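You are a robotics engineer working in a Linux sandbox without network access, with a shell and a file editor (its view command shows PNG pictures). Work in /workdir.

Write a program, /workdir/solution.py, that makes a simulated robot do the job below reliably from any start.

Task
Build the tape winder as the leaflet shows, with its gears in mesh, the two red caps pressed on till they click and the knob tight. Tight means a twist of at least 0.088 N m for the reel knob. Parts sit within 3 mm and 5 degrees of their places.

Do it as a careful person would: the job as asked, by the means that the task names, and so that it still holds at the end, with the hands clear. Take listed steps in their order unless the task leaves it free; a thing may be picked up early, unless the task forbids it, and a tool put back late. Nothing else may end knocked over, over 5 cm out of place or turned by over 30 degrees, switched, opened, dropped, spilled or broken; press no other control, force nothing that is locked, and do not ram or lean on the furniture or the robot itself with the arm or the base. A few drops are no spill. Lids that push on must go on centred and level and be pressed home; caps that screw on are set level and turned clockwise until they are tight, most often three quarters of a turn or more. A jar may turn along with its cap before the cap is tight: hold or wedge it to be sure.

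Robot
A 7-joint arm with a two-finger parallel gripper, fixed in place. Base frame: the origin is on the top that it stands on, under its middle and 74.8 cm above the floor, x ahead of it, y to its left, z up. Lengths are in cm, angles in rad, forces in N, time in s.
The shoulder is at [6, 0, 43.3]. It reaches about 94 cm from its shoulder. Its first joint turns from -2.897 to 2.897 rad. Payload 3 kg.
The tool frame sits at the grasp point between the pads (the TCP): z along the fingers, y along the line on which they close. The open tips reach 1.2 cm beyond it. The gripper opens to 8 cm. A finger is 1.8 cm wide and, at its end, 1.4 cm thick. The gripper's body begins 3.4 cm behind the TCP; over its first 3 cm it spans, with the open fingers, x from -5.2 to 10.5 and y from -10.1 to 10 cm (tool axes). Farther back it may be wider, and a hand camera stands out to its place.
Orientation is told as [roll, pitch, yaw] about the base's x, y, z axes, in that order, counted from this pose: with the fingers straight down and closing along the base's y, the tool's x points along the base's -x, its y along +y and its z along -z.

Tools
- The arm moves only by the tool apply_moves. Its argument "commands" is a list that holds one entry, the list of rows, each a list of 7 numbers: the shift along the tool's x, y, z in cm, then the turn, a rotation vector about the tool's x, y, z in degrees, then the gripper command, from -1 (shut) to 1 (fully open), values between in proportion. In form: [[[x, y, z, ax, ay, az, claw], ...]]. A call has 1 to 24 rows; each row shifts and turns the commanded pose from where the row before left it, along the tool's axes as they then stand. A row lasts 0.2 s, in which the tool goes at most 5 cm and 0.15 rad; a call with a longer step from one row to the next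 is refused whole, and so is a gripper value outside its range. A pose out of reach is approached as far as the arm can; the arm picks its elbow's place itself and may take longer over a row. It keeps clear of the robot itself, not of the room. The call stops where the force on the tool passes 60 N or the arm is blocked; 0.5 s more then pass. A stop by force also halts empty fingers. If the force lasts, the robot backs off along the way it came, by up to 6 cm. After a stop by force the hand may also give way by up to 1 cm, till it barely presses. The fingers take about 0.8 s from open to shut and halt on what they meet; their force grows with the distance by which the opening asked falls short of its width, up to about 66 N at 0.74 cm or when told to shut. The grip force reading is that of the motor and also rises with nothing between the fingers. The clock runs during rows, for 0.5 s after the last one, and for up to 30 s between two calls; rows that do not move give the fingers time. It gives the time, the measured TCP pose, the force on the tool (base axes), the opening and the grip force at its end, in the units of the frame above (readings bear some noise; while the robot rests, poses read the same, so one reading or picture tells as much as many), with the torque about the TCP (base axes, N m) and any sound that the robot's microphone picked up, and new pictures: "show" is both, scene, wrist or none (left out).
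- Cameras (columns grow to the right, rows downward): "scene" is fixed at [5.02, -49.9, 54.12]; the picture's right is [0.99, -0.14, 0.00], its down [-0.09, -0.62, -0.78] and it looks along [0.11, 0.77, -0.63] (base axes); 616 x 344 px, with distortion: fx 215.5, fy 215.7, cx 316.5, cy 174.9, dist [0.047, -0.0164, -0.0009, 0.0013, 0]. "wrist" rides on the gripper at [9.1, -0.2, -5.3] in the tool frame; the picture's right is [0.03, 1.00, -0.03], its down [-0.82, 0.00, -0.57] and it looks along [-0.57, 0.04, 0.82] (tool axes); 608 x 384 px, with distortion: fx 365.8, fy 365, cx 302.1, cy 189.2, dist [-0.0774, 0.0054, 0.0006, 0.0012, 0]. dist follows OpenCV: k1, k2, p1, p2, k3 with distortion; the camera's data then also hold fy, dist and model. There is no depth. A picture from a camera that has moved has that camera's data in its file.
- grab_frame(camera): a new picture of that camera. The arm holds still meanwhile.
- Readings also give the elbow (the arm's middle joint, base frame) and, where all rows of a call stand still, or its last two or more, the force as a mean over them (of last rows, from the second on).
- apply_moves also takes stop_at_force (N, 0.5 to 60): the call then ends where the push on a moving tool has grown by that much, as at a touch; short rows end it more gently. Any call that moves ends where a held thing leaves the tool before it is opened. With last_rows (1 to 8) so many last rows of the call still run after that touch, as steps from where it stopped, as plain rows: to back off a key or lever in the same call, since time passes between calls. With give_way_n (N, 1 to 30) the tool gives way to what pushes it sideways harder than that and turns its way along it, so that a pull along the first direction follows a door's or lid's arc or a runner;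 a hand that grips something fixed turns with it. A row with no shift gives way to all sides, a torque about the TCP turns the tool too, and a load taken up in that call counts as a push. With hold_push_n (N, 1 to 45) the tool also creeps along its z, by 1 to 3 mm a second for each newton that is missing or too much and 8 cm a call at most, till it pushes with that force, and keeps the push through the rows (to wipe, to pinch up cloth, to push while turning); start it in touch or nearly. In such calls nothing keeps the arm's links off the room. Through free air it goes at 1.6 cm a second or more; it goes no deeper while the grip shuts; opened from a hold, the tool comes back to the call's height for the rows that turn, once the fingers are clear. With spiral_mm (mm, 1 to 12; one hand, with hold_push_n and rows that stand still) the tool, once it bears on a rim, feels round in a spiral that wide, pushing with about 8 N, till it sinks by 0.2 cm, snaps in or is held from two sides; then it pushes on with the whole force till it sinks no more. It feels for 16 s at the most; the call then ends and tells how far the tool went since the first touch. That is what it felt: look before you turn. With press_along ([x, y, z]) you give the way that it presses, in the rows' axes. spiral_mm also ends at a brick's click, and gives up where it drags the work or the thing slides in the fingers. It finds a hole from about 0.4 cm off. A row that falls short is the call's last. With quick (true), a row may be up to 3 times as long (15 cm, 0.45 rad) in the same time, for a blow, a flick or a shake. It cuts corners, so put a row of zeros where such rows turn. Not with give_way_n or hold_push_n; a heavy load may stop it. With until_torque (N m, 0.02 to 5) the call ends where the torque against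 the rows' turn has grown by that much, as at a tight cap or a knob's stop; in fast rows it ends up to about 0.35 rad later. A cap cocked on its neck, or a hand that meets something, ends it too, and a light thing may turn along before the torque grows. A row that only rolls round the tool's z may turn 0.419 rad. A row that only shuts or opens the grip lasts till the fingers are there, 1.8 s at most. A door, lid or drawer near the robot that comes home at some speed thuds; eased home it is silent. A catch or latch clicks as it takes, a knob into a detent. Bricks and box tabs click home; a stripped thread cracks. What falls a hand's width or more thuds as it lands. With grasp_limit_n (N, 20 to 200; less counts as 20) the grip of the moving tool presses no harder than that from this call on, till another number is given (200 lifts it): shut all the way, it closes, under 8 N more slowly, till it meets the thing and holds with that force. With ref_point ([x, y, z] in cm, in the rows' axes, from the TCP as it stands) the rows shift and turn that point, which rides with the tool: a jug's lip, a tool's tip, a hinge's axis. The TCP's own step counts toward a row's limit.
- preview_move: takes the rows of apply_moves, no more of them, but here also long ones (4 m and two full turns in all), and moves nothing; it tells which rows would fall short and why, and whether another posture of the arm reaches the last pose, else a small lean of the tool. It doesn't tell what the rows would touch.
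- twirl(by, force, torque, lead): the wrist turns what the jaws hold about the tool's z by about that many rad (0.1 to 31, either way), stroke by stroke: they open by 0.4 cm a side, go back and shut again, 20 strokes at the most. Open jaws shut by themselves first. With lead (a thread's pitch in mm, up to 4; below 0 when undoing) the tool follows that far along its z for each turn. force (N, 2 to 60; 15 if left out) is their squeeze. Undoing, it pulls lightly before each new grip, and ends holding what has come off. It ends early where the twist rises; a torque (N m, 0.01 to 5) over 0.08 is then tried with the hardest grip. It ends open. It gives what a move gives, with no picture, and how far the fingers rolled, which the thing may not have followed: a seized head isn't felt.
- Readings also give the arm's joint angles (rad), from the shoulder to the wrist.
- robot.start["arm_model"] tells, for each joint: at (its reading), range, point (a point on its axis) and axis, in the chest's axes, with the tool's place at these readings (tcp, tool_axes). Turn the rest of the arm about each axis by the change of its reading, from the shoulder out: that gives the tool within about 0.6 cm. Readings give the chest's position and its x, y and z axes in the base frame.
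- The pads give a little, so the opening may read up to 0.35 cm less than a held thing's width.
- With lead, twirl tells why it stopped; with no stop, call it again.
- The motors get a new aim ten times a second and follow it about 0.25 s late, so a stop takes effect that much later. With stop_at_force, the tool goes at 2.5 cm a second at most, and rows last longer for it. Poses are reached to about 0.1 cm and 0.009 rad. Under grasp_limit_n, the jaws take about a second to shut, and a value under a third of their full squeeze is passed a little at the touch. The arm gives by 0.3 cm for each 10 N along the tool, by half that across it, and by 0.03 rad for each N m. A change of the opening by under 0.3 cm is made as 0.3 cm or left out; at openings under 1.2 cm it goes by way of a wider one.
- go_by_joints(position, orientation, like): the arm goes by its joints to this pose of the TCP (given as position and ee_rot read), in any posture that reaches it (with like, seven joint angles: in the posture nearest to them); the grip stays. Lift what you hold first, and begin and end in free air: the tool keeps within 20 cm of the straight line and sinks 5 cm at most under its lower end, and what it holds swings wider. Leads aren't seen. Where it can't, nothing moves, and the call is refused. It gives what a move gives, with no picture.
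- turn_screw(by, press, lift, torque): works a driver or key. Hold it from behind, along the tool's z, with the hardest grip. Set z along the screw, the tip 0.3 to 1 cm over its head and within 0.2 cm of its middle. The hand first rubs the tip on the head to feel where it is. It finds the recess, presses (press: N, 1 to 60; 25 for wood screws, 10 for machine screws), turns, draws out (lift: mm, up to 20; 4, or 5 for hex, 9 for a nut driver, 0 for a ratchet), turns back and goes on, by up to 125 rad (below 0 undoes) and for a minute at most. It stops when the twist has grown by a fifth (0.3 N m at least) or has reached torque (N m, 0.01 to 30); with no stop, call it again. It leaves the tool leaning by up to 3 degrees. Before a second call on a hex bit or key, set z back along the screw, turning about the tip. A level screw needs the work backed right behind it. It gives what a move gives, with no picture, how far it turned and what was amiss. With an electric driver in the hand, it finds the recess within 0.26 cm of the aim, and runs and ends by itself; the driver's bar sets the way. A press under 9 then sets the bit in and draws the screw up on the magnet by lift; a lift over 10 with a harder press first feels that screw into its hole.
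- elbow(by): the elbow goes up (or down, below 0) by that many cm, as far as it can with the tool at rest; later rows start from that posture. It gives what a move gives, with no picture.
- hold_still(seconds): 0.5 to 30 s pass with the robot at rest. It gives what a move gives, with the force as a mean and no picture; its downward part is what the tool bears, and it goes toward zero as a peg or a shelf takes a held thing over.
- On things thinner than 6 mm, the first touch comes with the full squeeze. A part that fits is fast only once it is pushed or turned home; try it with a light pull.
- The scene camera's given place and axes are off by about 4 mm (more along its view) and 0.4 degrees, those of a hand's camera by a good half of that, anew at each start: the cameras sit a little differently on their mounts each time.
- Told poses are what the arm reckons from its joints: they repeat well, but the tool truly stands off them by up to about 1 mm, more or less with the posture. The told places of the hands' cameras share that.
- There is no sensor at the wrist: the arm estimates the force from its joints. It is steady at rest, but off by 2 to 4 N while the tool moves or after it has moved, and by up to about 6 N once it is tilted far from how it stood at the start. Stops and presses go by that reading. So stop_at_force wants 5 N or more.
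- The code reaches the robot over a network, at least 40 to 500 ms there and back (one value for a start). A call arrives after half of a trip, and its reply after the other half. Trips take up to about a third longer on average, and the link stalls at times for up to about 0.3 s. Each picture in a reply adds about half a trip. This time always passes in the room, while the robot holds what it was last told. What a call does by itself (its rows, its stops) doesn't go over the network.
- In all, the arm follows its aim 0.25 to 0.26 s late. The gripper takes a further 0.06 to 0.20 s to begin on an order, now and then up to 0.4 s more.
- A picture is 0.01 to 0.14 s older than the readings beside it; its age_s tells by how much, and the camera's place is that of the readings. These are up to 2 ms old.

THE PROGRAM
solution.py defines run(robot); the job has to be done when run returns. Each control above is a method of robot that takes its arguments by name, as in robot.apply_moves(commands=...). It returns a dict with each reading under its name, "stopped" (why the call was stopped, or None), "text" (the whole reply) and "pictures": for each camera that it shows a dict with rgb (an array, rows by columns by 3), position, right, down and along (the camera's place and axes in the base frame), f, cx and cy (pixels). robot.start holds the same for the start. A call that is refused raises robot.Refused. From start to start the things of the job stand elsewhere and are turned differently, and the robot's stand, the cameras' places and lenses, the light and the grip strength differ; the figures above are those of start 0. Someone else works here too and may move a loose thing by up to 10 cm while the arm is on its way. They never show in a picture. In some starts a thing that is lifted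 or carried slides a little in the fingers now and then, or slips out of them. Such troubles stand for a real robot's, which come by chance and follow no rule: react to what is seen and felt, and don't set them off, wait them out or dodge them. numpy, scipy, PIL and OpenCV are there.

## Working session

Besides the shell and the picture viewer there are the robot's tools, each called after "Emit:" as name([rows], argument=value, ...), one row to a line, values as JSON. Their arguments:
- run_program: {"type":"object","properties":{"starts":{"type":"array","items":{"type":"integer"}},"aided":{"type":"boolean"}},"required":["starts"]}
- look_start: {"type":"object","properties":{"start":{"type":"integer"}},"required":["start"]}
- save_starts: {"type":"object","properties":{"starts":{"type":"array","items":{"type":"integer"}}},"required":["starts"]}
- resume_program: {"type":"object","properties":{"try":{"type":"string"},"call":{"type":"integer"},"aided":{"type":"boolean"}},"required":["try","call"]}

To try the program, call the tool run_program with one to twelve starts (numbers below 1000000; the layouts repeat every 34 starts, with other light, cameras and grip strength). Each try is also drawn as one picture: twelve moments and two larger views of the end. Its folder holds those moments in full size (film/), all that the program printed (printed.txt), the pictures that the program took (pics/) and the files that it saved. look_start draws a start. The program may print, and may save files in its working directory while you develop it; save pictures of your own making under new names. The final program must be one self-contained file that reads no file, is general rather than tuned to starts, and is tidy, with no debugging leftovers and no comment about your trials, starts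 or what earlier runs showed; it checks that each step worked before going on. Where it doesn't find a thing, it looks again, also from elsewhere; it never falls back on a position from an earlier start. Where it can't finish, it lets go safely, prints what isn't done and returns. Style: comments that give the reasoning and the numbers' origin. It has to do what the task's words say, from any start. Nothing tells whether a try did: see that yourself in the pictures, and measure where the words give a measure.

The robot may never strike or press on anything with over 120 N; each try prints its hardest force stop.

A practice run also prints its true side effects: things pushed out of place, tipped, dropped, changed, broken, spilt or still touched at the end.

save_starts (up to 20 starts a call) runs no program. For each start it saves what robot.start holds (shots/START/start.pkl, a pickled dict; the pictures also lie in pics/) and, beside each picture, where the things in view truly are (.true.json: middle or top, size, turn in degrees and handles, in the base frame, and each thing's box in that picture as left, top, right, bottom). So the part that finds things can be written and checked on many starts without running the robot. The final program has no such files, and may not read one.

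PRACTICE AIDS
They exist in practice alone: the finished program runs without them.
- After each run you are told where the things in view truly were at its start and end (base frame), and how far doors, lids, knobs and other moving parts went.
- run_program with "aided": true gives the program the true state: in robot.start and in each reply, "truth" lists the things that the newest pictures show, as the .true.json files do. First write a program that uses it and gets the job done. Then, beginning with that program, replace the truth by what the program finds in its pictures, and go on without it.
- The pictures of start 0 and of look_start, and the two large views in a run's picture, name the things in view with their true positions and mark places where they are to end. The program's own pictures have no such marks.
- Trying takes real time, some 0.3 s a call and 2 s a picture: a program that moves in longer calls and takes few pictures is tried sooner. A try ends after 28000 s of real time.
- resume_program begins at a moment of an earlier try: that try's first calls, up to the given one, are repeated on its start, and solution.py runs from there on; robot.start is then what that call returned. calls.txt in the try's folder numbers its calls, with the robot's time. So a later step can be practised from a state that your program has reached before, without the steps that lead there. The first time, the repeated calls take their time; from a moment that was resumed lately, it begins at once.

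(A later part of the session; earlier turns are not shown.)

```bash
cd /workdir && ls && ls src dev && wc -l src/* && cat dev/build.sh dev/ed.py && cat src/e_arm.py src/f_room.py
```

```text
dev
pics
runs
shots
solution.py
src
start0
dev:
_res.py
base0.py
build.sh
calib.pkl
collect.py
debug.py
e1.py
e2.py
e3.py
e4.py
ed.py
exp1.py
exp2.py
exp3.py
exp4.py
exp5.py
exp6.py
findbase.py
layouts.pkl
lg
lib.py
m.png
m1.png
m2.png
m_base.py
m_leaf.py
m_parts.py
metro.py
mont.py
mount0.pkl
mv.py
o0.txt
o1.txt
ov.py
probe.py
resume.py
room.py
room2.py
survey.py
survey2.py
t1.py
t10.py
t11.py
t12.py
t13.py
t14.py
t15.py
t16.py
t17.py
t18.py
t19.py
t2.py
t20.py
t21.py
t22.py
t23.py
t24.py
t25.py
t26.py
t27.py
t28.py
t3.py
t4.py
t4b.py
t5.py
t6.py
t7.py
t8.py
t9.py
tr.py
vis.py
x1.py

src:
a_geometry.py
b_shapes.py
c_fit.py
d_find.py
e_arm.py
f_room.py
g_parts.py
h_job.py
  132 src/a_geometry.py
  300 src/b_shapes.py
  101 src/c_fit.py
  156 src/d_find.py
  142 src/e_arm.py
  233 src/f_room.py
  187 src/g_parts.py
  522 src/h_job.py
 1773 total
#!/bin/bash
cd /workdir
if [ $# = 0 ]; then cat src/[a-z]_*.py | grep -v '#DBG$' > solution.py; else cat src/[a-z]_*.py "$@" > solution.py; fi
python3 -c "import ast;ast.parse(open('solution.py').read())" && wc -l solution.py
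def sub(f,a,b):
    import glob; f,=glob.glob('/workdir/src/%s_*.py'%f) if len(f)==1 else [f]
    s=open(f).read(); assert s.count(a)==1,(f,a,s.count(a)); open(f,'w').write(s.replace(a,b))
def func(f,name,new):
    """replace a def (method or function) by new text"""
    import ast,glob; f,=glob.glob('/workdir/src/%s_*.py'%f); s=open(f).read(); L=s.split('\n')
    n,=[n for n in ast.walk(ast.parse(s)) if isinstance(n,(ast.FunctionDef,ast.ClassDef)) and n.name==name]
    a=min([n.lineno]+[d.lineno for d in n.decorator_list])
    L[a-1:n.end_lineno]=new.strip('\n').split('\n') if new else []; open(f,'w').write('\n'.join(L))
# ---------------------------------------------------------------------------------------------
# The arm
# ---------------------------------------------------------------------------------------------

SHOULDER = np.array([6, 0, 43.3])
CREEP = 1.5         # cm a second where the hand may meet something: a hard knock is some 45 N for each


class Trouble(Exception):
    """A step didn't work out; the text says how."""


class Linkage:
    """The arm's kinematics as the robot tells them, for many postures at once."""

    def __init__(self, start):
        model = start["arm_model"]
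        chest = Pose(np.transpose(start["chest axes"]), start["chest position"])
        self.at, self.range = np.array(model["at"]), np.array(model["range"])
        self.points, self.axes = chest.out(model["point"]), unit(np.array(model["axis"]) @ chest.R.T)
        self.tool = Pose(tool_axes(*start["ee_rot"]), start["position"])

    def forward(self, joints):
        """Points on the joints' axes, these axes, and the tool's axes and place."""
        R, p = np.tile(np.eye(3), (len(joints), 1, 1)), np.zeros((len(joints), 3))
        points, axes = [], []
        for point, axis, angle in zip(self.points, self.axes, (joints - self.at).T):
            points.append(R @ point + p)
            axes.append(R @ axis)
            R = R @ turn(np.outer(angle, axis))
            p = points[-1] - R @ point
        return np.stack(points, 1), np.stack(axes, 1), R @ self.tool.R, R @ self.tool.p + p

    def postures(self, poses, swivel=0.0, near=None):
        """Joint angles for the poses, and which poses they reach. The spare freedom is spent on
        staying `near` a posture, as the robot does in rows, or else on keeping the forearm untwisted
        and the third joint at `swivel` (above 0 the elbow leans to the right)."""
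        goal_R, goal_p = np.array([q.R for q in poses]), np.array([q.p for q in poses])
        low, high = self.range[:, 0] + 0.04, self.range[:, 1] - 0.04
        low[3] = 0.5        # the elbow is straight at 0.47
        liked = np.array([0, 0.5, swivel, 2.2, 0, 0.4, 0]) if near is None else near
        low, high = np.minimum(low, liked), np.maximum(high, liked)     # the robot itself goes right to its limits
        liking = np.array([0, 0, 0.3, 0, 0.05, 0, 0]) * (near is None)
        joints = np.tile(liked, (len(poses), 1))
        if near is None:
            bearing = np.arctan2(goal_p[:, 1] - SHOULDER[1], goal_p[:, 0] - SHOULDER[0])
            yaw, roll = np.arctan2(-goal_R[:, 0, 1], goal_R[:, 1, 1]), self.range[6].mean()
            joints[:, 0], joints[:, 6] = bearing - swivel, roll + wrap(bearing - yaw - roll)
        for _ in range(45):
            points, axes, R, p = self.forward(joints)
            # A radian weighs as much as 30 cm.
            error = np.c_[goal_p - p, 30 * turn_vector(goal_R @ R.transpose(0, 2, 1))]
            slopes = np.concatenate([np.cross(axes, p[:, None] - points), 30 * axes], 2)
            pull = (slopes @ error[..., None])[..., 0] + liking * (liked - joints)
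            damping = np.ones_like(joints) * (0.3 + 4 * norm(error)[:, None]) + liking
            for _ in range(2):      # the second time with the joints held that press on their limits
                matrix = slopes @ slopes.transpose(0, 2, 1) + damping[..., None] * np.eye(7)
                step = np.linalg.solve(matrix, pull[..., None])[..., 0]
                damping = damping + 1e7 * ((joints <= low) & (step < 0) | (joints >= high) & (step > 0))
            joints = np.clip(joints + step / np.maximum(1, abs(step).max(1) / 0.4)[:, None], low, high)
        return joints, norm(error) < 0.06


class Arm:
    """Moves the tool and keeps the newest readings."""

    def __init__(self, robot):
        self.robot, self.linkage, self.mount = robot, Linkage(robot.start), Pose()
        self.claw, self.sounds = 1.0, ""
        self.note(robot.start)
        self.aim = self.pose        # the commanded pose, from which rows count
        self.camera = self.pose.inv() @ View(robot.start["pictures"]["wrist"]).told

    def note(self, reply):
        self.pose = Pose(tool_axes(*reply["ee_rot"]), reply["position"])
        self.joints, self.opening = np.array(reply["joint angles"]), reply["gripper_width"]
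        self.sounds += " " + str(reply.get("heard", ""))
        self.reply = reply

    @property
    def grips(self):
        """Whether the pads bear on something. Idle, the motor reads up to 0.2 N; the thinnest grip is 1.3 cm."""
        return self.reply["gripper_force"] > 0.7 and self.opening > 0.6

    def look(self):
        picture = self.robot.grab_frame(camera="wrist")["pictures"]["wrist"]
        return View(picture, self.mount, self.pose, self.opening)

    @property
    def false_alarm(self):
        """Whether the robot stopped for a lost part while the fingers are only set to a width. So
        lightly held, a part is taken for lost when it merely gives."""
        return "left the tool" in str(self.reply["stopped"]) and self.claw > -1

    def glide(self, goal, speed=12.0, **options):
        """Goes straight to the goal at about so many cm a second. Tells whether nothing stopped it."""
        count = int(max(norm(goal.p - self.aim.p) / (0.2 * speed), self.aim.angle_to(goal) / 0.12) + 0.999)
        return (self.follow([self.aim.toward(goal, (k + 1) / count) for k in range(count)], **options)
                or self.false_alarm and self.glide(goal, speed, **options))

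    def follow(self, poses, **options):
        """Goes through the poses, one a row. Tells whether nothing stopped it."""
        rows = []
        for pose in poses:
            step, self.aim = self.aim.inv() @ pose, pose
            rows.append(np.r_[step.p, np.degrees(turn_vector(step.R)), self.claw].tolist())
        for first in range(0, len(rows), 24):
            self.note(self.robot.apply_moves(commands=[rows[first:first + 24]], **options))
            if self.reply["stopped"] or "out of reach" in self.reply["text"]:
                self.aim = self.pose
                return False
        if "hold_push_n" in options:        # the push has moved the aim along the tool
            self.aim = self.aim @ Pose(p=Z * self.aim.into(self.pose.p)[2])
        return True

    def stir(self, radius, twist, push):
        """Circles out to the radius and back, twisting to and fro, while it pushes along the tool."""
        self.follow([self.aim @ Pose(turn(Z * twist * np.sin(2 * a)), turn(Z * 5 * a) @ X * radius * np.sin(a))
                     for a in np.linspace(0, np.pi, 25)[1:]], hold_push_n=push)

    def ease(self, goal, speed, **options):
        """Glides to the goal and makes up for how far the arm now stands off its aim. That comes
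        from friction, so it holds only while the arm goes on in the same direction."""
        return self.glide(goal @ self.pose.inv() @ self.aim, speed, **options)

    def roll(self, angle, stride=0.3, **options):
        """Turns about the tool's z by so much a row; above zero that is clockwise from above."""
        angles = np.linspace(0, angle, int(abs(angle) / stride) + 2)[1:]
        return self.follow([self.aim @ Pose(turn(Z * a)) for a in angles], **options)

    def swing(self, goal, joints):
        """Goes by the joints to the goal in the given posture. Tells whether nothing stopped it."""
        angles = Rotation.from_matrix(goal.R @ FINGERS_DOWN).as_euler("xyz")
        self.note(self.robot.go_by_joints(position=goal.p.tolist(), orientation=angles.tolist(), like=joints.tolist()))
        self.aim = self.pose if self.reply["stopped"] else goal
        return not self.reply["stopped"] or self.false_alarm and self.swing(goal, joints)

    def jaws(self, opening, **options):
        self.claw = float(np.clip(opening / 4 - 1, -1, 1))
        self.note(self.robot.apply_moves(commands=[[[0, 0, 0, 0, 0, 0, self.claw]] * 2], **options))


# ---------------------------------------------------------------------------------------------
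# Keeping clear of things
# ---------------------------------------------------------------------------------------------

# The hand's body in the tool's frame: 20 cm long, slimmer toward the fingers, with a block on its back.
HAND_BOXES = np.array([[[-2.2, -10.3, -5.4], [2.2, 10.3, -3.4]], [[-3.2, -10.4, -12.6], [3.2, 10.4, -5.4]],
                       [[-5.3, -3.0, -9.0], [-2.2, 3.0, -3.9]]])
# The robot's own mounting plate, the turntable under it, the arm's foot and the mast, in its frame.
STAND_BOXES = np.array([[[-20, -13.3, 7], [14.8, 24, 10.2]], [[-12, -12, -1], [12, 12, 7]],
                        [[-10, -7.5, 10], [13, 7.5, 24]], [[-19, 12, 10], [-12, 19, 100]]])
# In the base's frame, with some cm to spare: the wall shelves over the back of the bench, and the
# bench beyond the board's far end, where other things lie.
FURNITURE_BOXES = np.array([[[-90, 15, 58], [90, 60, 130]], [[39.5, -25, -1], [80, 25, 5.5]]])
LEAFLET_LEAN = 0.55             # it leans back so far on its prop
SWIVELS = (0.15, 0.7, -0.4)     # the elbow is best a little on the side away from the shelves


def box_gaps(points, boxes):
    """Distance from each point to the nearest of the boxes; below zero inside one."""
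    nearest = np.full(points.shape[:-1], np.inf)
    for low, high in boxes:
        beyond = np.maximum(low - points, points - high)
        nearest = np.minimum(nearest, norm(np.maximum(beyond, 0)) + np.minimum(beyond.max(-1), 0))
    return nearest


def box_points(boxes, spacing):
    grids = [np.meshgrid(*[np.linspace(a, b, int((b - a) / spacing) + 2) for a, b in zip(*box)]) for box in boxes]
    return np.vstack([np.reshape(grid, (3, -1)).T for grid in grids])


class Room:
    """What is known to stand round the arm."""

    def __init__(self, arm, base):
        self.arm, self.base = arm, base
        self.bench = base.pose      # the frame of the bench's fittings: where the base first stood
        # Until they are measured, the board is taken to be everywhere and the leaflet to run along
        # all of its back edge.
        self.board = np.array([[-60, -40, -BOARD_THICKNESS], [60, 40, 0]], float)
        self.leaflet, self.leaflet_width = Pose(p=(0, 11, -BOARD_THICKNESS)), 76.0
        self.loose = []         # (kind, thing) of the parts that lie about
        self.mounted = {}       # step: thing
        self.held = None        # the thing between the fingers, in the tool's frame
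        x, y, z = arm.camera.p
        self.body = np.vstack([HAND_BOXES, [[[x - 1.6, y - 2.4, z - 3.0], [x + 2.4, y + 2.4, z + 1.0]],
                                            [[2, y - 1.5, z - 5.0], [x, y + 1.5, z - 0.3]]]])

    @property
    def winder(self):
        return [self.base, *self.mounted.values()]

    @property
    def things(self):
        return self.winder + [thing for _, thing in self.loose]

    @property
    def floors(self):
        """The bench, the board and the base's plate, each as a frame and a box in it."""
        return [(self.bench, np.array([[-90, -30, -9], [90, 60, -BOARD_THICKNESS]])), (self.bench, self.board),
                (self.base.pose, np.array([[-10, -4.5, 0], [10, 4.5, PLATE_TOP]]) * self.base.scale)]

    def move_base(self, pose):
        """Notes where the base now stands, with all that is on it."""
        move = pose @ self.base.pose.inv()
        self.base = self.base.at(pose)
        self.mounted = {step: thing.at(move @ thing.pose) for step, thing in self.mounted.items()}

    def floor_gaps(self, points):
        return np.min([box_gaps(frame.into(points), [box]) for frame, box in self.floors], 0)

    def floor_under(self, points, margin=0.0):
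        """The height of what lies under the points, or within the margin beside them."""
        heights = self.bench.p[2] - BOARD_THICKNESS
        for frame, box in self.floors:
            over = box_gaps(frame.into(points)[..., :2], [box[:, :2]]) < margin
            heights = np.where(over, self.bench.p[2] + box[1, 2], heights)
        return heights

    def wall_gaps(self, points):
        """Distance of points from the furniture, the leaflet and the robot's stand."""
        local = self.bench.into(points)
        x, y, z = np.moveaxis(self.leaflet.into(local), -1, 0)
        leaflet = np.max([abs(x) - self.leaflet_width / 2, z - 29,
                          z * np.sin(LEAFLET_LEAN) - y * np.cos(LEAFLET_LEAN)], 0)
        return np.min([box_gaps(local, FURNITURE_BOXES), box_gaps(points, STAND_BOXES), leaflet], 0)

    def hand_gaps(self, poses, opening, held=None, target=None):
        """For each tool pose: how far the fingers and what they hold stay from all things but their
        target, how far from the floors, and how far the rest of the hand stays from anything."""
        R, p = np.array([q.R for q in poses]), np.array([q.p for q in poses])

        def gaps(boxes, points, things):
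            cloud = np.vstack([thing.cloud for thing in things])
            cloud = cloud[norm(cloud[:, None] - p).min(1) < norm(points).max() + 2]
            points = points @ R.transpose(0, 2, 1) + p[:, None]
            return (np.c_[box_gaps((cloud - p[:, None]) @ R, boxes), self.wall_gaps(points)].min(1),
                    self.floor_gaps(points).min(1))

        fingers = finger_boxes(opening)
        points, body = box_points(fingers, 0.6), box_points(self.body, 2.5)
        if held:
            fingers = np.vstack([fingers, [[held.cloud.min(0), held.cloud.max(0)]]])
            points = np.vstack([points, held.cloud[::3]])
        # Round the shoulder the arm itself is a post of 12 cm radius.
        around = body @ R.transpose(0, 2, 1) + p[:, None] - SHOULDER
        trunk = norm(around - around[..., 2:].clip(-18, 3) * Z).min(1) - 12
        return np.array([*gaps(fingers, points, [thing for thing in self.things if thing is not target]),
                         np.min([*gaps(self.body, body, self.things), trunk], 0)])

    def arm_gaps(self, joints):
        """For each posture, how far the links stay from everything. They are taken as balls."""
        points, axes, R, p = self.arm.linkage.forward(joints)
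        elbow, wrist, back = points[:, 3], points[:, 4], -R[:, :, 2]
        balls = [(p + 15 * back, 5), (p + 21 * back, 5), (p + 26 * back, 4.5), (wrist, 6),
                 ((2 * wrist + elbow) / 3, 7), ((wrist + 2 * elbow) / 3, 8), (points[:, 2], 7),
                 (elbow + 5 * axes[:, 3], 7), (elbow - 5 * axes[:, 3], 7)]
        middles, radii = np.stack([b[0] for b in balls], 1), np.array([b[1] for b in balls])
        return (np.minimum(self.wall_gaps(middles), self.floor_gaps(middles) - 2) - radii).min(1)

    def reachable(self, poses, margin=1):
        """Yields the number and the clearest posture of each pose that has one, in their order. For
        a pose near by the arm keeps its posture, and with it its small errors."""
        arm = self.arm
        for first in range(0, len(poses), 40):
            kept, reached = arm.linkage.postures(poses[first:first + 40], near=arm.joints)
            postures, merits = [kept], [8 * (reached & (abs(kept - arm.joints).max(1) < 0.6) & (self.arm_gaps(kept) > margin + 1))]
            for swivel in SWIVELS:
                joints, reached = arm.linkage.postures(poses[first:first + 40], swivel)
                postures.append(joints)
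                merits.append(np.minimum(self.arm_gaps(joints), 7) * reached)     # more is no better
            for k, best in enumerate(np.argmax(merits, 0)):
                if merits[best][k] > margin:
                    yield first + k, postures[best][k]

    def outline(self):
        """The outermost points of the hand and of what it holds, in the tool's frame."""
        corners = box_points(np.vstack([finger_boxes(self.arm.opening), self.body]), 30)
        return np.vstack([corners, self.held.cloud]) if self.held else corners

    def raised(self, pose, height):
        """The pose, lifted till nothing hangs lower than that over the board."""
        return pose.shifted(Z * max(0, self.bench.p[2] + height - pose.out(self.outline())[:, 2].min()))

    def swing_is_clear(self, start, end):
        """Whether the straight way between two postures is free. Parts can be moved unseen, so it
        also has to pass over the tallest of them (4.4 cm), wherever that may stand."""
        joints = np.linspace(start, end, int(abs(end - start).max() / 0.04) + 3)
        _, _, R, p = self.arm.linkage.forward(joints)
        lowest = (self.outline() @ R[:, 2].T + p[:, 2]).min() - self.bench.p[2]
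        links = self.arm_gaps(joints)
        if lowest < 4.9 or links.min() < min(0.5, links[0], links[-1]) - 0.5:
            return False
        hand = np.min(self.hand_gaps([Pose(*q) for q in zip(R, p)], self.arm.opening, self.held), 0)
        return hand.min() > np.clip(hand[0] - 0.1, 0.3, 0.9)

    def way_up(self, pose, joints, height, fussy):
        """A pose at that height to which the hand can rise, and its posture, or nothing. Where it is
        cramped it also has to drift toward the middle of its reach, or away from the leaflet. With
        its elbow bent to the stop the robot swings the whole arm round, which a fussy way avoids."""
        linkage, outward = self.arm.linkage, (pose.p - SHOULDER) * [1, 1, 0]
        bend = max(linkage.range[3, 1] - 0.05, joints[3] + 0.001) if fussy else np.inf
        for drift, toward in itertools.product((0, 3, 6, 9) if fussy else (9, 6, 3, 0),
                                               (unit(outward) * np.sign(50 - norm(outward)), -self.bench.R[:, 1])):
            top = self.raised(pose, height).shifted(drift * toward)
            way = [pose.toward(top, share) for share in np.linspace(0, 1, 5 + drift)]
            postures, reached = linkage.postures(way, near=joints)
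            fingers, _, body = self.hand_gaps(way, self.arm.opening, self.held)
            gaps = np.array([body, self.arm_gaps(postures), fingers if drift else body])
            if (reached[1:].all() and postures[-1, 3] < bend and gaps[2, 0] * drift >= 0
                    and (gaps.min(1) > np.minimum(0.3, gaps[:, 0] - 0.1)).all()):
                return top, postures[-1]
        return None, None

    def hop(self, goal, joints):
        """Goes up and over to above the goal, as low as is clear: a part that slips then doesn't
        fall far. Tells whether there is such a way."""
        arm = self.arm
        for fussy, height in itertools.product((True, False), (5.5, 7.5, 10, 13, 18)):
            here, start = self.way_up(arm.aim, arm.joints, height, fussy)
            there, end = self.way_up(self.raised(goal, 5.5), joints, height, fussy)
            if (here and there and self.swing_is_clear(start, end)
                    and self.arm_gaps(arm.linkage.postures([goal], near=end)[0])[0] > -1):
                short = abs(end - start).max() < 0.3        # then the straight line is the same way
                try:
                    if arm.glide(here) and (arm.glide(there) if short else arm.swing(there, end)):
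                        return True
                except arm.robot.Refused:       # close to its own stand the robot plans no ways
                    continue
                raise Trouble("it slipped out of the fingers" if self.held and not arm.grips
                              else "the arm was stopped on its way")
        return False

    def travel(self, goal, joints):
        """Goes to the goal, if need be in the arm's present posture or by way of the free air before
        the base. Tells whether there is a way."""
        arm = self.arm
        (kept,), (reached,) = arm.linkage.postures([goal], near=arm.joints)
        if not (self.hop(goal, joints) or reached and self.hop(goal, kept)):
            midway = [Pose(tool_axes(0, 0, self.base.pose.yaw + spin), self.bench.out([0, -12, 20]))
                      for spin in (0.8, 0)]
            if not any(self.hop(midway[k], q) and self.hop(goal, joints) for k, q in self.reachable(midway)):
                return False
        if not (arm.glide(self.raised(goal, 5.5)) and arm.glide(goal, CREEP, stop_at_force=10)):
            arm.glide(arm.aim.shifted(2 * Z))
            raise Trouble("the hand met something on its way down")
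        return True

    def go_to_first(self, poses, margin=1.2):
        """Goes to the first of the poses that is clear and in reach."""
        gaps = np.min(self.hand_gaps(poses, self.arm.opening, self.held), 0)
        clear = np.flatnonzero(gaps > margin)
        for elbow_room in (3.5, 1):
            for k, joints in itertools.islice(self.reachable([poses[k] for k in clear], elbow_room), 0, 12, 4):
                if self.travel(poses[clear[k]], joints):
                    return
        raise Trouble("the hand can't get there")

    def look_at(self, target, distance, yaw, slant, margin=1.5):
        """A picture of the target from about that far, looking toward `yaw` and `slant` off the
        vertical, or from as near to that as the room allows."""
        camera = self.arm.camera
        ahead = np.arccos(camera.R[2, 2])       # the camera's slant when the fingers point down
        changes = sorted(itertools.product(np.radians(range(-180, 180, 20)), (0, -0.25, 0.25, -0.5, 0.5), (0, 4, 9)),
                         key=lambda c: abs(c[0]) + 2 * abs(c[1]) + c[2] / 8)
        poses = []
        for swung, slanted, farther in changes:
            R = tool_axes(0, ahead - slant - slanted, yaw + swung)
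            poses.append(Pose(R, target - R @ camera.out([0, 0, distance + farther])))
        self.go_to_first(poses, margin)
        return self.arm.look()
```

```bash
cd /workdir && cat src/h_job.py
```

```text
# ---------------------------------------------------------------------------------------------
# The job
# ---------------------------------------------------------------------------------------------

TOUCH = 7           # N; the force reading is off by up to 4 N while the arm moves
GRIP = 40           # N; ample for these light, solid parts
TWIST = 0.2         # N m; the task's 0.088, and 0.1 by which the reading strays
OVERVIEW = ((0, 2), (-17, 2), (-17, -12), (2, -12), (21, -12), (21, 2))     # in the base's frame
# Till they are fastened, the caps stop so far short on their snap bead and the knob on its thread.
SHORT = {CAP: 0.42, KNOB: 1.1}
PITCHES = (0, 0.2, -0.2, 0.4, -0.35, 0.6, 0.8)      # beyond these the camera or the block meets the bench


@dataclass
class Grasp:
    tool: Pose
    width: float
    detour: float       # how far it is from the grasp for mounting; 0 for that one
    opening: float = 0
    before: Pose = None     # from where the fingers go in along their length
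    joints: np.ndarray = None


def grasps(kind, part, board_yaw):
    """Yields the grasps on a part: the fingers along its axis, or pitched as the hand can be. For a
    part close to a step, they also close along the board's edges and beside the pads' middle."""
    for number, grip in enumerate(kind.grips):
        for bearing in np.radians(grip.flats or range(0, 360, 15)) + (board_yaw - part.pose.yaw) * (not grip.flats):
            up = Z @ part.pose.R @ tool_axes(0, 0, bearing - np.pi / 2)
            plumb = np.arctan2(up[0], -up[2])       # the fingers' pitch when they lie along the axis
            if abs(up[1]) > (0.45 if part.pose.tilt < 0.6 else 0.14):
                continue
            leans = [0] * int(abs(plumb) < 0.8) + [wrap(pitch - plumb) for pitch in PITCHES]
            for lean, aside in itertools.product(leans, (0, 0.4, -0.4) if grip.width < 2.3 and grip.tips < 1 else (0,)):
                height = grip.tips * part.scale + max(TIP * np.cos(lean) + 0.9 * abs(np.sin(lean)), -0.3)
                at = [*np.multiply(grip.at, part.scale), height] + aside * turn(Z * bearing) @ Y
                yield Grasp(part.pose @ Pose(tool_axes(0, lean, bearing - np.pi / 2), at), grip.width * part.scale,
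                            abs(lean) + abs(aside) / 2 + 0.4 * number)


class Builder:
    def __init__(self, robot):
        self.robot, self.arm = robot, Arm(robot)
        self.room = self.finder = None
        self.surveys = 0
        self.chosen, self.failed = None, []     # tool poses: of the newest grasp, and of those that came to nothing

    # Getting to know the bench

    def find_base(self):
        """Finds the base, calibrates the hand camera on it and measures what is round it."""
        arm = self.arm
        room = self.room = Room(arm, Thing(BASE, spot_base(View(self.robot.start["pictures"]["scene"])), 1.0))
        _, back, height = room.bench.into(arm.pose.p)
        if back > 0:        # out from between the leaflet and the shelves
            arm.glide(Pose(arm.aim.R, room.bench.out([0, -2, height])))
        for _ in range(3):
            views = self.overview()
            for spin, slant in ((150, 0.5), (90, 0.8), (60, 0.2), (0, 0.6), (-20, 0.1), (-80, 0.5)):
                views.append(room.look_at(room.bench.out(3 * Z), 21, room.bench.yaw + np.radians(spin), slant, 2))
            base = calibrate(room.base, views)
            log("base", base.pose.p, np.degrees(base.pose.yaw), base.scale, support(base, views))  #DBG
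            if support(base, views) > CONVINCING:
                break
            arm.mount = Pose()
            room.base = room.base.at(spot_base(views[0], room.bench.yaw, board_share=0.2))
            room.bench = room.base.pose
        else:
            raise Trouble("the winder's base is nowhere to be seen")
        room.base, room.bench = base, Pose(turn(Z * base.pose.yaw), base.pose.p)
        room.board, board_colour = measure_board(views, room.bench)
        clarity, *leaflet = measure_leaflet(views, room.bench)
        if clarity > 0.15:
            room.leaflet, room.leaflet_width = leaflet
        log("leaflet", clarity, leaflet[0].p, leaflet[1])  #DBG
        self.finder = Finder(room, board_colour)
        self.finder.take_stock(views)

    def survey(self):
        """Looks over the whole bench again."""
        views = self.overview()
        self.measure_base(views)
        self.finder.take_stock(views)

    def overview(self):
        """Pictures of the whole bench, from somewhat other places each time."""
        room = self.room
        swung, farther = ((0, 0), (-0.7, 3), (0.5, 6))[self.surveys % 3]
        self.surveys += 1
        self.arm.jaws(8)
        return [room.look_at(room.bench.out([u, v, 0]), 30 + farther, room.bench.yaw + np.pi / 2 + swung, 0.35, 3)
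                for u, v in OVERVIEW]

    def side_look(self):
        """A picture from about above the fingers' place, but not from deeper in the cramped room
        by the robot's stand. The hand is only shifted, not turned: what is measured from such a
        pair of pictures holds for the camera wherever that truly sits."""
        here = self.arm.aim
        ahead = unit(np.cross(here.R[:, 1], Z))
        poses = [here.shifted(x * ahead + y * np.cross(Z, ahead) + rise * Z)
                 for x, y in ((4.5, 0), (3.5, 3.5), (3.5, -3.5), (0, 5), (0, -5), (-4, 0)) for rise in (0, 2, 4, 6)]
        self.room.go_to_first(sorted(poses, key=lambda pose: -min(norm((pose.p - SHOULDER)[:2]), 22)))
        return self.arm.look()

    # Taking a part

    def choose_grasp(self, kind, part, liked):
        """The clear grasp that is most like the tool axes `liked`. One from which the part can go
        straight on to its spindle comes first."""
        room, ranked = self.room, []
        for width, options in itertools.groupby(grasps(kind, part, room.bench.yaw), lambda grasp: grasp.width):
            options = list(options)
            for spare in (1.4, 0.6):
                # Where the fingertips would meet the floor, the part is taken nearer to their ends.
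                tips = box_points(finger_boxes(width + spare), 0.6)
                lifts = [max(0, 0.13 - (q[:, 2] - room.floor_under(q, 0.25)).min())
                         for q in (grasp.tool.out(tips) for grasp in options)]
                tools = [grasp.tool.shifted(Z * lift) for grasp, lift in zip(options, lifts)]
                gaps = room.hand_gaps(tools, width + spare, target=part).T
                for grasp, tool, lift, (fingers, _, body) in zip(options, tools, lifts, gaps):
                    own = box_gaps(tool.into(part.cloud), finger_boxes(width + 0.5)).min()
                    if fingers > 0.1 and body > 0.3 and own > 0 and lift < 0.45:
                        detour = grasp.detour + lift * (lift > 0.2)
                        cost = (20 * detour + 4 * bool(detour) + 10 * lift + tool.angle_to(Pose(liked))
                                - spare - 3 * min(fingers, 0.6) - 2 * min(body, 1.6)
                                + 3 * sum(norm(tool.p - old.p) < 1 and tool.angle_to(old) < 0.3 for old in self.failed))
                        ranked.append((cost, Grasp(tool, width, detour, width + spare)))
        ranked = [grasp for _, grasp in sorted(ranked, key=lambda t: t[0])]
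        for k, joints in room.reachable([grasp.tool for grasp in ranked]):
            tool = ranked[k].tool
            before = tool @ Pose(p=Z * (tool.into(part.cloud)[:, 2].min() - TIP - 1.0))
            way = [tool, *(before.toward(room.raised(before, 5.5), share) for share in (0, 0.5, 1))]
            postures, reached = self.arm.linkage.postures(way, near=joints)
            fingers, _, body = room.hand_gaps(way, ranked[k].opening, target=part)
            if reached.all() and min(*fingers, *body, body[-1] - 1, *room.arm_gaps(postures) - 0.5) > 0.1:
                self.chosen = tool
                return replace(ranked[k], before=before, joints=joints)
        raise Trouble("the fingers can't get at it")

    def approach(self, step):
        """Goes over a loose part for the step and measures it. Gives the part and a grasp on it."""
        arm, room, kind = self.arm, self.room, step.kind
        if all(known is not kind for known, _ in room.loose):
            self.survey()
        parts = [thing for known, thing in room.loose if known is kind]
        if not parts:
            raise Trouble("it is nowhere to be seen")
        part = min(parts, key=lambda thing: norm(thing.middle - room.base.middle))
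        number, outward = room.loose.index((kind, part)), part.middle - SHOULDER
        grasp = self.choose_grasp(kind, part, tool_axes(0, 0, np.arctan2(outward[1], outward[0]) + 0.3))
        for _ in range(3):
            arm.jaws(grasp.opening)
            if not room.travel(room.raised(grasp.before, 5.5), grasp.joints):
                raise Trouble("there is no free way to it")
            views = [arm.look(), self.side_look()]
            expected = part
            rating, part = self.finder.measure(step, views, expected)
            log("  close", rating, part.middle, part.middle - expected.middle, np.degrees(part.pose.tilt), "detour", grasp.detour); show(views, [part], room.winder)  #DBG
            if rating < (FAIR if norm(part.middle - expected.middle) < 0.3 else CONVINCING):
                raise Trouble("it no longer lies where it was seen")
            room.loose[number] = kind, part
            grasp = self.choose_grasp(kind, part, arm.aim.R)
            if grasp.tool.angle_to(arm.aim) < 0.3:
                break
        return part, grasp

    def take(self, kind, part, grasp):
        """Shuts the fingers on the part."""
        arm, room = self.arm, self.room
        back = -grasp.tool.R[:, 2]
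        arm.jaws(grasp.opening)
        if not (room.travel(grasp.before, grasp.joints)
                and arm.ease(grasp.tool.shifted(0.5 * back), CREEP, stop_at_force=TOUCH)):
            raise Trouble("the fingers didn't get down round it")
        if not arm.ease(grasp.tool, 1, stop_at_force=TOUCH):
            arm.glide(arm.aim.shifted(0.1 * back))
        if kind is COIL:
            self.close_gently(grasp.width)
        else:
            arm.jaws(0, grasp_limit_n=GRIP)
        log("  grip", grasp.tool.into(arm.pose.p), arm.opening - grasp.width, arm.reply["gripper_force"])  #DBG
        if abs(arm.opening + 0.05 - grasp.width) > 0.35:
            raise Trouble("the fingers didn't close on it")
        room.loose.remove((kind, part))
        middle = arm.pose.into(grasp.tool.p)
        room.held = part.at((arm.pose.inv() @ part.pose).shifted(-Y * middle[1]))     # the pads centre it

    def close_gently(self, width):
        """Closes the fingers till they first bear: the coil is soft, and a millimetre more warps it.
        The jaws make no small moves, so each try is a fresh one."""
        arm = self.arm
        for opening in width + np.arange(0.06, -0.25, -0.03):
            arm.jaws(width + 0.6, grasp_limit_n=200)
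            arm.jaws(opening)
            log("  gently", opening - width, arm.opening - width, arm.reply["gripper_force"])  #DBG
            if arm.grips or arm.opening < width - 0.07:
                return

    def put_down(self, kind):
        """Stands the held part on a free spot of the board, where it is easy to take. If the hand
        can't pitch so far, the part is let go as near to upright as it gets, and tips the rest."""
        arm, room = self.arm, self.room
        spots = room.bench.out(grid(np.arange(-24, 25, 2), np.arange(-14, 4, 2), 0)).reshape(-1, 3)
        cloud = np.vstack([thing.cloud for thing in room.things])
        free = norm((spots[:, None] - cloud)[..., :2]).min(1) * (room.floor_gaps(spots + Z) > 0.9)
        merit = (np.minimum(free, 7) - 0.03 * norm(spots - arm.pose.p)
                 - 0.3 * np.maximum(abs(norm((spots - SHOULDER)[:, :2]) - 50) - 14, 0))
        upright = np.arctan2(room.held.pose.R[0, 2], -room.held.pose.R[2, 2])
        points, poses = np.vstack([room.held.cloud, box_points(finger_boxes(arm.opening), 3)]), []
        for pitch in dict.fromkeys(np.clip(upright, -0.5 * limit, limit) for limit in (1.0, 0.85, 0.7, 0.5, 0)):
            choice = [Pose(R, spot - R @ room.held.middle * [1, 1, 0] + Z * (0.5 - (points @ R[2]).min()))
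                      for spot in spots[np.argsort(-merit)[:12:2]]
                      for R in (tool_axes(0, pitch, yaw) for yaw in np.radians(range(0, 360, 20)))]
            roomy = room.hand_gaps(choice, arm.opening)[2] > 0.9
            poses += sorted(itertools.compress(choice, roomy), key=arm.aim.angle_to)
        room.go_to_first(poses, 0.4)
        arm.glide(arm.aim.shifted(-0.6 * Z), 0.7, stop_at_force=TOUCH)
        part = self.let_go()
        log("  put down", part.middle, np.degrees(part.pose.tilt))  #DBG
        if part.pose.tilt < 0.7:
            part = part.around(part.middle, turn(Z * part.pose.yaw))
        room.loose.append((kind, part.at(part.pose.shifted(Z * (room.bench.p[2] - part.cloud[:, 2].min())))))

    def let_go(self):
        """Opens the fingers a little and lifts them off. Gives the part as it was left."""
        arm, room = self.arm, self.room
        part = room.held and room.held.at(arm.pose @ room.held.pose)
        arm.jaws(arm.opening + 0.9)
        room.held = None
        arm.glide(arm.aim @ Pose(p=-2.5 * Z), 6)
        return part

    # Putting it on

    def seat(self, step):
        """Where the step's part is to be. Keyed parts and the idler go by how the gears stand."""
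        base, spin = self.room.base, 0.0
        gears = [wrap(self.room.mounted[gear].pose.yaw - base.pose.yaw, np.pi / 2)
                 for gear in STEPS[:2] if gear in self.room.mounted]
        if step.kind is IDLER:
            # A gap has to face each neighbour's tooth, and turns against it by the ratio of their teeth.
            spin = (np.pi - np.angle(np.exp(20j * gears[0]) + np.exp(12j * gears[1]))) / 12
        elif step.kind in (CRANK, LOWER_FLANGE):
            spin = gears[step.kind is LOWER_FLANGE]
        return Pose(turn(Z * (base.pose.yaw + spin)), base.place([*step.pin, step.seat]))

    def tip_height(self, step):
        """How far the tip of the step's spindle stands over its seat."""
        return (PIN_TOPS[step.pin] - step.seat) * self.room.base.scale

    def is_threaded(self, step, part):
        """Whether the part is upright with the spindle in its bore; the knob's thread catches at the
        very tip. Such a part is never lifted: it may bind, and take a gear or the base along."""
        x, y, z = self.seat(step).into(part.pose.p)
        return (np.hypot(x, y) < 0.5 and part.pose.tilt < 0.26
                and z < self.tip_height(step) + (0.4 if step.kind is KNOB else -0.2))

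    def go_over(self, step):
        """Carries the part over its spindle. Gives by how much it is spun against its seat, which a
        part that looks the same again may be."""
        arm, room, kind = self.arm, self.room, step.kind
        seat, grip = self.seat(step), room.held.pose.inv()
        spins = np.radians(np.arange(0, 360, kind.period or 15))
        if not kind.period:
            spins = spins - np.arctan2(-grip.R[0, 1], grip.R[1, 1])
        spins = [Pose(turn(Z * spin)) for spin in spins]
        tools = [seat @ spin @ grip for spin in spins]
        fingers, _, body = room.hand_gaps(tools, arm.opening + 0.9)
        # Across the row of spindles the hand has the most room.
        liked = Pose(tool_axes(0, 0, room.base.pose.yaw + 0.05))
        costs = [liked.angle_to(tool) for tool in tools] - 8 * np.minimum(fingers, 0.5) - 8 * np.minimum(body, 0.2)
        order = [k for k in np.argsort(costs) if fingers[k] > -0.1 and body[k] > -0.3]
        log("  mount gaps", fingers[costs.argmin()], body[costs.argmin()], liked.angle_to(tools[costs.argmin()]))  #DBG
        for k, joints in room.reachable([tools[k] for k in order]):
            if room.travel(tools[order[k]].shifted(Z * (self.tip_height(step) + 1.2)), joints):
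                return spins[order[k]]
        raise Trouble("it can't be brought to its spindle as it is held")

    def measure_held(self, view):
        """Finds how the part now sits between the fingers. It may have slid down or swung on the pads."""
        room, tool = self.room, view.tool
        expected, found = room.held.at(tool @ room.held.pose), []
        for down, swung in itertools.product((0, 0.35, 0.7), (0, 0.2, -0.2)):
            guess = room.held.at(tool @ Pose(turn(Y * swung), Z * down) @ room.held.pose)
            part = fit(guess, [view], (0.06, 0.1, 0.1, 0.005, 0.05, 0.05), (9,) + COARSE_TO_FINE, axes=tool.R)
            found.append((support(part, [view]) - 0.03 * bool(down or swung), part))
        rating, part = max(found, key=lambda t: t[0])
        log("  held", rating, (part.middle - expected.middle) @ tool.R, np.degrees(turn_vector(part.pose.R @ expected.pose.R.T) @ tool.R), view.opening)  #DBG
        if rating > FAIR:
            room.held = part.at(tool.inv() @ part.pose)
        elif part.shape is not COIL.shape or rating < FAIR / 2:     # the coil may just be warped by the grip
            raise Trouble("it has slipped between the fingers")

    def measure_base(self, views):
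        """Brings up to date where the base stands, as the camera sees it with the hand turned as it
        is, and how the gears are turned. The base is light, and a part that goes on can nudge it."""
        room = self.room
        last = Pose(turn(Z * room.base.pose.yaw), [*room.base.pose.p[:2], room.bench.p[2]])

        def guesses():
            yield last, (5,) + FINE
            for shift in (0 * Z, *ring(0.6, 0)[::4, :3]):
                yield last.shifted(shift), FAR_TO_FINE[2:]
            yield spot_base(views[0], last.yaw, board_share=0), FAR_TO_FINE

        found = []
        for pose, reaches in guesses():
            room.move_base(pose)
            base = fit(room.base, views, (0.3, 0.3, 0.06, 0.002, 0.002, 0.02), reaches, room.mounted.values())
            room.move_base(base.pose)
            rating = support(base, views, room.mounted.values())
            found.append((rating * (rating > CONVINCING or norm(base.pose.p - last.p) < 0.5), base.pose))
            if rating > CONVINCING:
                break
        rating, pose = max(found, key=lambda t: t[0])
        log("  base", rating, len(found), pose.p - last.p, np.degrees(turn_vector(pose.R @ last.R.T)))  #DBG
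        if rating < FAIR:
            room.move_base(last)
            raise Trouble("the base isn't where it stood")
        room.move_base(pose)
        for step in STEPS[:2]:
            if step in room.mounted:
                gear = room.mounted[step]
                others = [thing for thing in room.winder if thing is not gear]
                gear = gear.at(Pose(turn(Z * gear.pose.yaw), self.seat(step).p))
                gear = fit(gear, views, (0.03, 0.03, 0.03, 0.005, 0.005, 0.1), others=others)
                if support(gear, views, others) > FAIR:
                    room.mounted[step] = gear
                log("  gear", np.degrees(wrap(room.mounted[step].pose.yaw - pose.yaw, np.pi / 2)), support(room.mounted[step], views, others))  #DBG

    def lower(self, step, goal):
        """Lowers the held part till its foot is at the goal. Where it catches on the way it is
        stirred, at first by little: once the spindle is in its bore, it drags the base along.
        A part that binds half way down drops home when the fingers let it go."""
        arm, room = self.arm, self.room
        tool = goal @ room.held.pose.inv()
        arm.ease(tool.shifted(-0.2 * Z), 0.75, stop_at_force=TOUCH)
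        if step.kind is KNOB:       # on its thread it stands hardly lower than on the spindle's tip
            arm.stir(0.15, 0, TOUCH)
        for radius in (0.12, 0.2, 0.28, 0.36):
            log("  down", arm.pose.p - tool.p, arm.reply["wrist_force"], arm.opening, arm.reply["gripper_force"])  #DBG
            if arm.pose.p[2] - tool.p[2] < SHORT.get(step.kind, 0.3) or arm.opening < 0.6:
                break
            arm.stir(radius, 0.14 * bool(step.kind.period), TOUCH)
        if not self.is_threaded(step, room.held.at(arm.pose @ room.held.pose)):
            arm.glide(arm.aim.shifted(1.4 * Z), CREEP)
            raise Trouble("it doesn't go on its spindle")
        if step.kind in (CRANK, LOWER_FLANGE):      # with its gear it is turned straight, as in the leaflet
            arm.roll(wrap(goal.yaw - room.base.pose.yaw, np.pi / 2), 0.03)

    def press_cap(self, goal):
        """Presses on the cap with the shut fingertips till it clicks."""
        arm = self.arm
        top = goal.p + Z * (CAP.shape.height * self.room.base.scale + TIP)
        arm.jaws(0)
        arm.ease(Pose(arm.aim.R, top + 0.8 * Z), 3)
        arm.ease(Pose(arm.aim.R, top - 0.3 * Z), 0.75, stop_at_force=TOUCH)
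        # The arm yields 3 mm for each 10 N, and a push fit takes 42 N at the most.
        for _ in range(9):
            log("  press", arm.pose.p - top, arm.reply["wrist_force"], arm.sounds.split())  #DBG
            if "snap" in arm.sounds or abs(arm.reply["wrist_force"][2]) > 49:
                break
            arm.glide(arm.aim.shifted(-0.2 * Z), 0.5)
        arm.glide(Pose(arm.aim.R, top + 2 * Z), 4)
        if "snap" not in arm.sounds:
            raise Trouble("it didn't click")

    def screw_down(self):
        """Runs the held knob down its thread, which takes 35 rad at a pitch of 1 mm, and tightens it."""
        arm, room = self.arm, self.room
        foot, room.held = arm.pose.out(room.held.pose.p), None
        arm.jaws(arm.opening + 1.2)
        # The hand turns about its own axis, so that has to be the spindle's.
        arm.ease(Pose(tool_axes(0, 0, np.arctan2(-arm.aim.R[0, 1], arm.aim.R[1, 1])), foot + Z * (TIP + 0.25)), 1)
        # In the far half of the wrist's range a stroke swings the elbow toward the shelves. So each
        # call is a single stroke through the near half.
        arm.roll(-2.6 - arm.joints[6])
        upright = arm.aim.R
        for _ in range(20):
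            arm.note(self.robot.twirl(by=2.9, force=20, torque=0.07, lead=1.0))
            arm.aim = arm.pose
            log("  twirl", arm.pose.p - foot - Z * TIP, np.degrees(arm.pose.tilt), arm.reply["fingers rolled"], arm.joints, room.arm_gaps(arm.joints[None]), arm.reply["stopped"])  #DBG
            bears = "twist" in str(arm.reply["stopped"])
            if arm.opening < 0.6 or arm.reply["stopped"] and not bears:
                raise Trouble("the fingers can't turn it on")
            arm.roll(turn_vector(arm.aim.R.T @ upright)[2])
            arm.glide(Pose(upright, arm.aim.p))
            if bears and self.tighten():
                return
        raise Trouble("it doesn't get tight")

    def tighten(self):
        """Turns the knob a little on and tells whether it is tight. The pads slip at 0.4 N m, so the
        thread is safe, and the push keeps the light base from turning along. A new grip can turn the
        knob back by a degree or two, which is all its tightness, so this has to be the last one."""
        arm = self.arm
        opening, twists = arm.opening, [0]
        arm.jaws(0, grasp_limit_n=GRIP)
        while len(twists) < 6 and min(twists[-2:]) < TWIST:
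            arm.roll(0.08, 0.012, hold_push_n=12)
            twists.append(-arm.pose.R[:, 2] @ arm.reply["wrist_torque"])
            log("  tighten", twists[-1], arm.reply["wrist_force"], arm.opening, arm.reply["gripper_force"])  #DBG
        arm.glide(arm.aim @ Pose(p=-0.02 * Z))
        arm.jaws(opening)
        return min(twists[-2:]) >= TWIST

    def check(self, step, goal):
        """Sees that the part sits on its seat, and notes it as mounted."""
        room = self.room
        views = [self.arm.look(), self.side_look()]
        room.mounted[step] = Thing(step.kind.shape, goal, room.base.scale)
        try:
            self.measure_base(views)
        finally:
            part = room.mounted.pop(step)
        # It may also have been left on a gear's teeth or square, or on the flange's hub.
        fits = [fit(part.at(part.pose @ Pose(turn(Z * spin), rise * Z)), views, (0.05, 0.05, 0.3, 0.05, 0.05, 0.1),
                    others=room.winder) for spin in (0, 0.13, -0.13) for rise in (0, 0.5, 0.9, 1.4)]
        rating, part = max(((support(part, views, room.winder), part) for part in fits), key=lambda t: t[0])
        log("  check", rating, self.seat(step).into(part.pose.p), np.degrees(part.pose.tilt)); show(views, [part], room.winder)  #DBG
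        # The crank droops by 5 degrees till it has its cap.
        if rating > FAIR and abs(self.seat(step).into(part.pose.p)).max() < 0.3 and part.pose.tilt < 0.13:
            room.mounted[step] = part
        elif step.kind in SHORT:        # its click or its twist has shown that it is fast
            room.mounted[step] = part.at(self.seat(step))
        else:
            raise Trouble("it doesn't sit on its seat")

    def line_up(self, step):
        """Brings the held part close over the tip of its spindle. Gives the pose in which it is to sit."""
        arm, room = self.arm, self.room
        spin = self.go_over(step)
        above, posture = arm.aim, arm.joints
        views = [self.side_look()]
        if not room.travel(above, posture):
            raise Trouble("there is no free way to its spindle")
        views.append(arm.look())
        self.measure_held(views[1])
        for view in views:
            view.held = room.held.at(view.tool @ room.held.pose)
        self.measure_base(views)
        show(views[:1], [room.base], room.winder); show(views[1:], [room.base, views[1].held], room.winder)  #DBG
        goal = self.seat(step) @ spin
        tool = (goal @ room.held.pose.inv()).shifted(Z * self.tip_height(step))
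        arm.glide(tool.shifted(0.8 * Z), 1, stop_at_force=TOUCH)
        for rise in (0.5, 0.2):
            arm.ease(tool.shifted(rise * Z), 0.75, stop_at_force=TOUCH)
        log("  over", arm.pose.p - tool.p)  #DBG
        return goal

    def fetch(self, step):
        """Gets the step's part into the fingers and in line with its spindle, wherever and however it
        lies. Gives the pose in which it is to sit."""
        kind = step.kind
        for _ in range(5):
            part, grasp = self.approach(step)
            self.take(kind, part, grasp)
            if self.is_threaded(step, part):
                seat = self.seat(step)
                amiss = wrap(part.pose.yaw - seat.yaw, np.radians(min(kind.period, 90) or 1e-3))
                return Pose(turn(Z * (part.pose.yaw - amiss)), seat.p)
            if not self.arm.glide(grasp.before, 6):
                raise Trouble("it slipped out of the fingers")
            if not grasp.detour:
                return self.line_up(step)
            self.put_down(kind)
        raise Trouble("it can't be stood up")

    def mount(self, step):
        """Does one step of the leaflet."""
        goal = self.fetch(step)
        self.lower(step, goal)
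        if step.kind is KNOB:
            self.screw_down()
        self.let_go()
        if step.kind is CAP:
            self.press_cap(goal)
        self.check(step, goal)

    def free_hand(self, kind):
        """Gets the hand empty and clear, wherever it is."""
        arm, room = self.arm, self.room
        if room.held and arm.opening > 0.6:
            try:
                self.put_down(kind)
                return
            except Trouble:     # then it is set down right here
                arm.glide(arm.aim.shifted(-Z * (arm.aim.p[2] - room.bench.p[2]) * arm.grips), 1, stop_at_force=TOUCH)
        self.let_go()

    def do(self, step):
        """Does the step, with a fresh look at the whole bench after each mishap. Tells whether it is done."""
        self.arm.sounds, self.failed = "", []
        for attempt in range(9):
            log(step.kind.name); checkpoint(self)  #DBG
            try:
                if attempt:
                    self.survey()
                self.mount(step)
                return True
            except Trouble as trouble:
                print(f"{step.kind.name}: {trouble}")
                log("TROUBLE", trouble, self.arm.opening)  #DBG
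                self.failed += [self.chosen] if self.chosen else []
                self.free_hand(step.kind)
        return False

    def build(self):
        """Gives the steps that are left undone."""
        try:
            self.find_base()
        except Trouble as trouble:
            print(trouble)
            return STEPS
        undone = list(itertools.dropwhile(self.do, STEPS))
        self.arm.glide(self.room.raised(self.arm.aim, 18))
        return undone


def run(robot):
    undone = Builder(robot).build()
    print("Not mounted: " + ", ".join(step.kind.name for step in undone) if undone else "The winder is built.")
```

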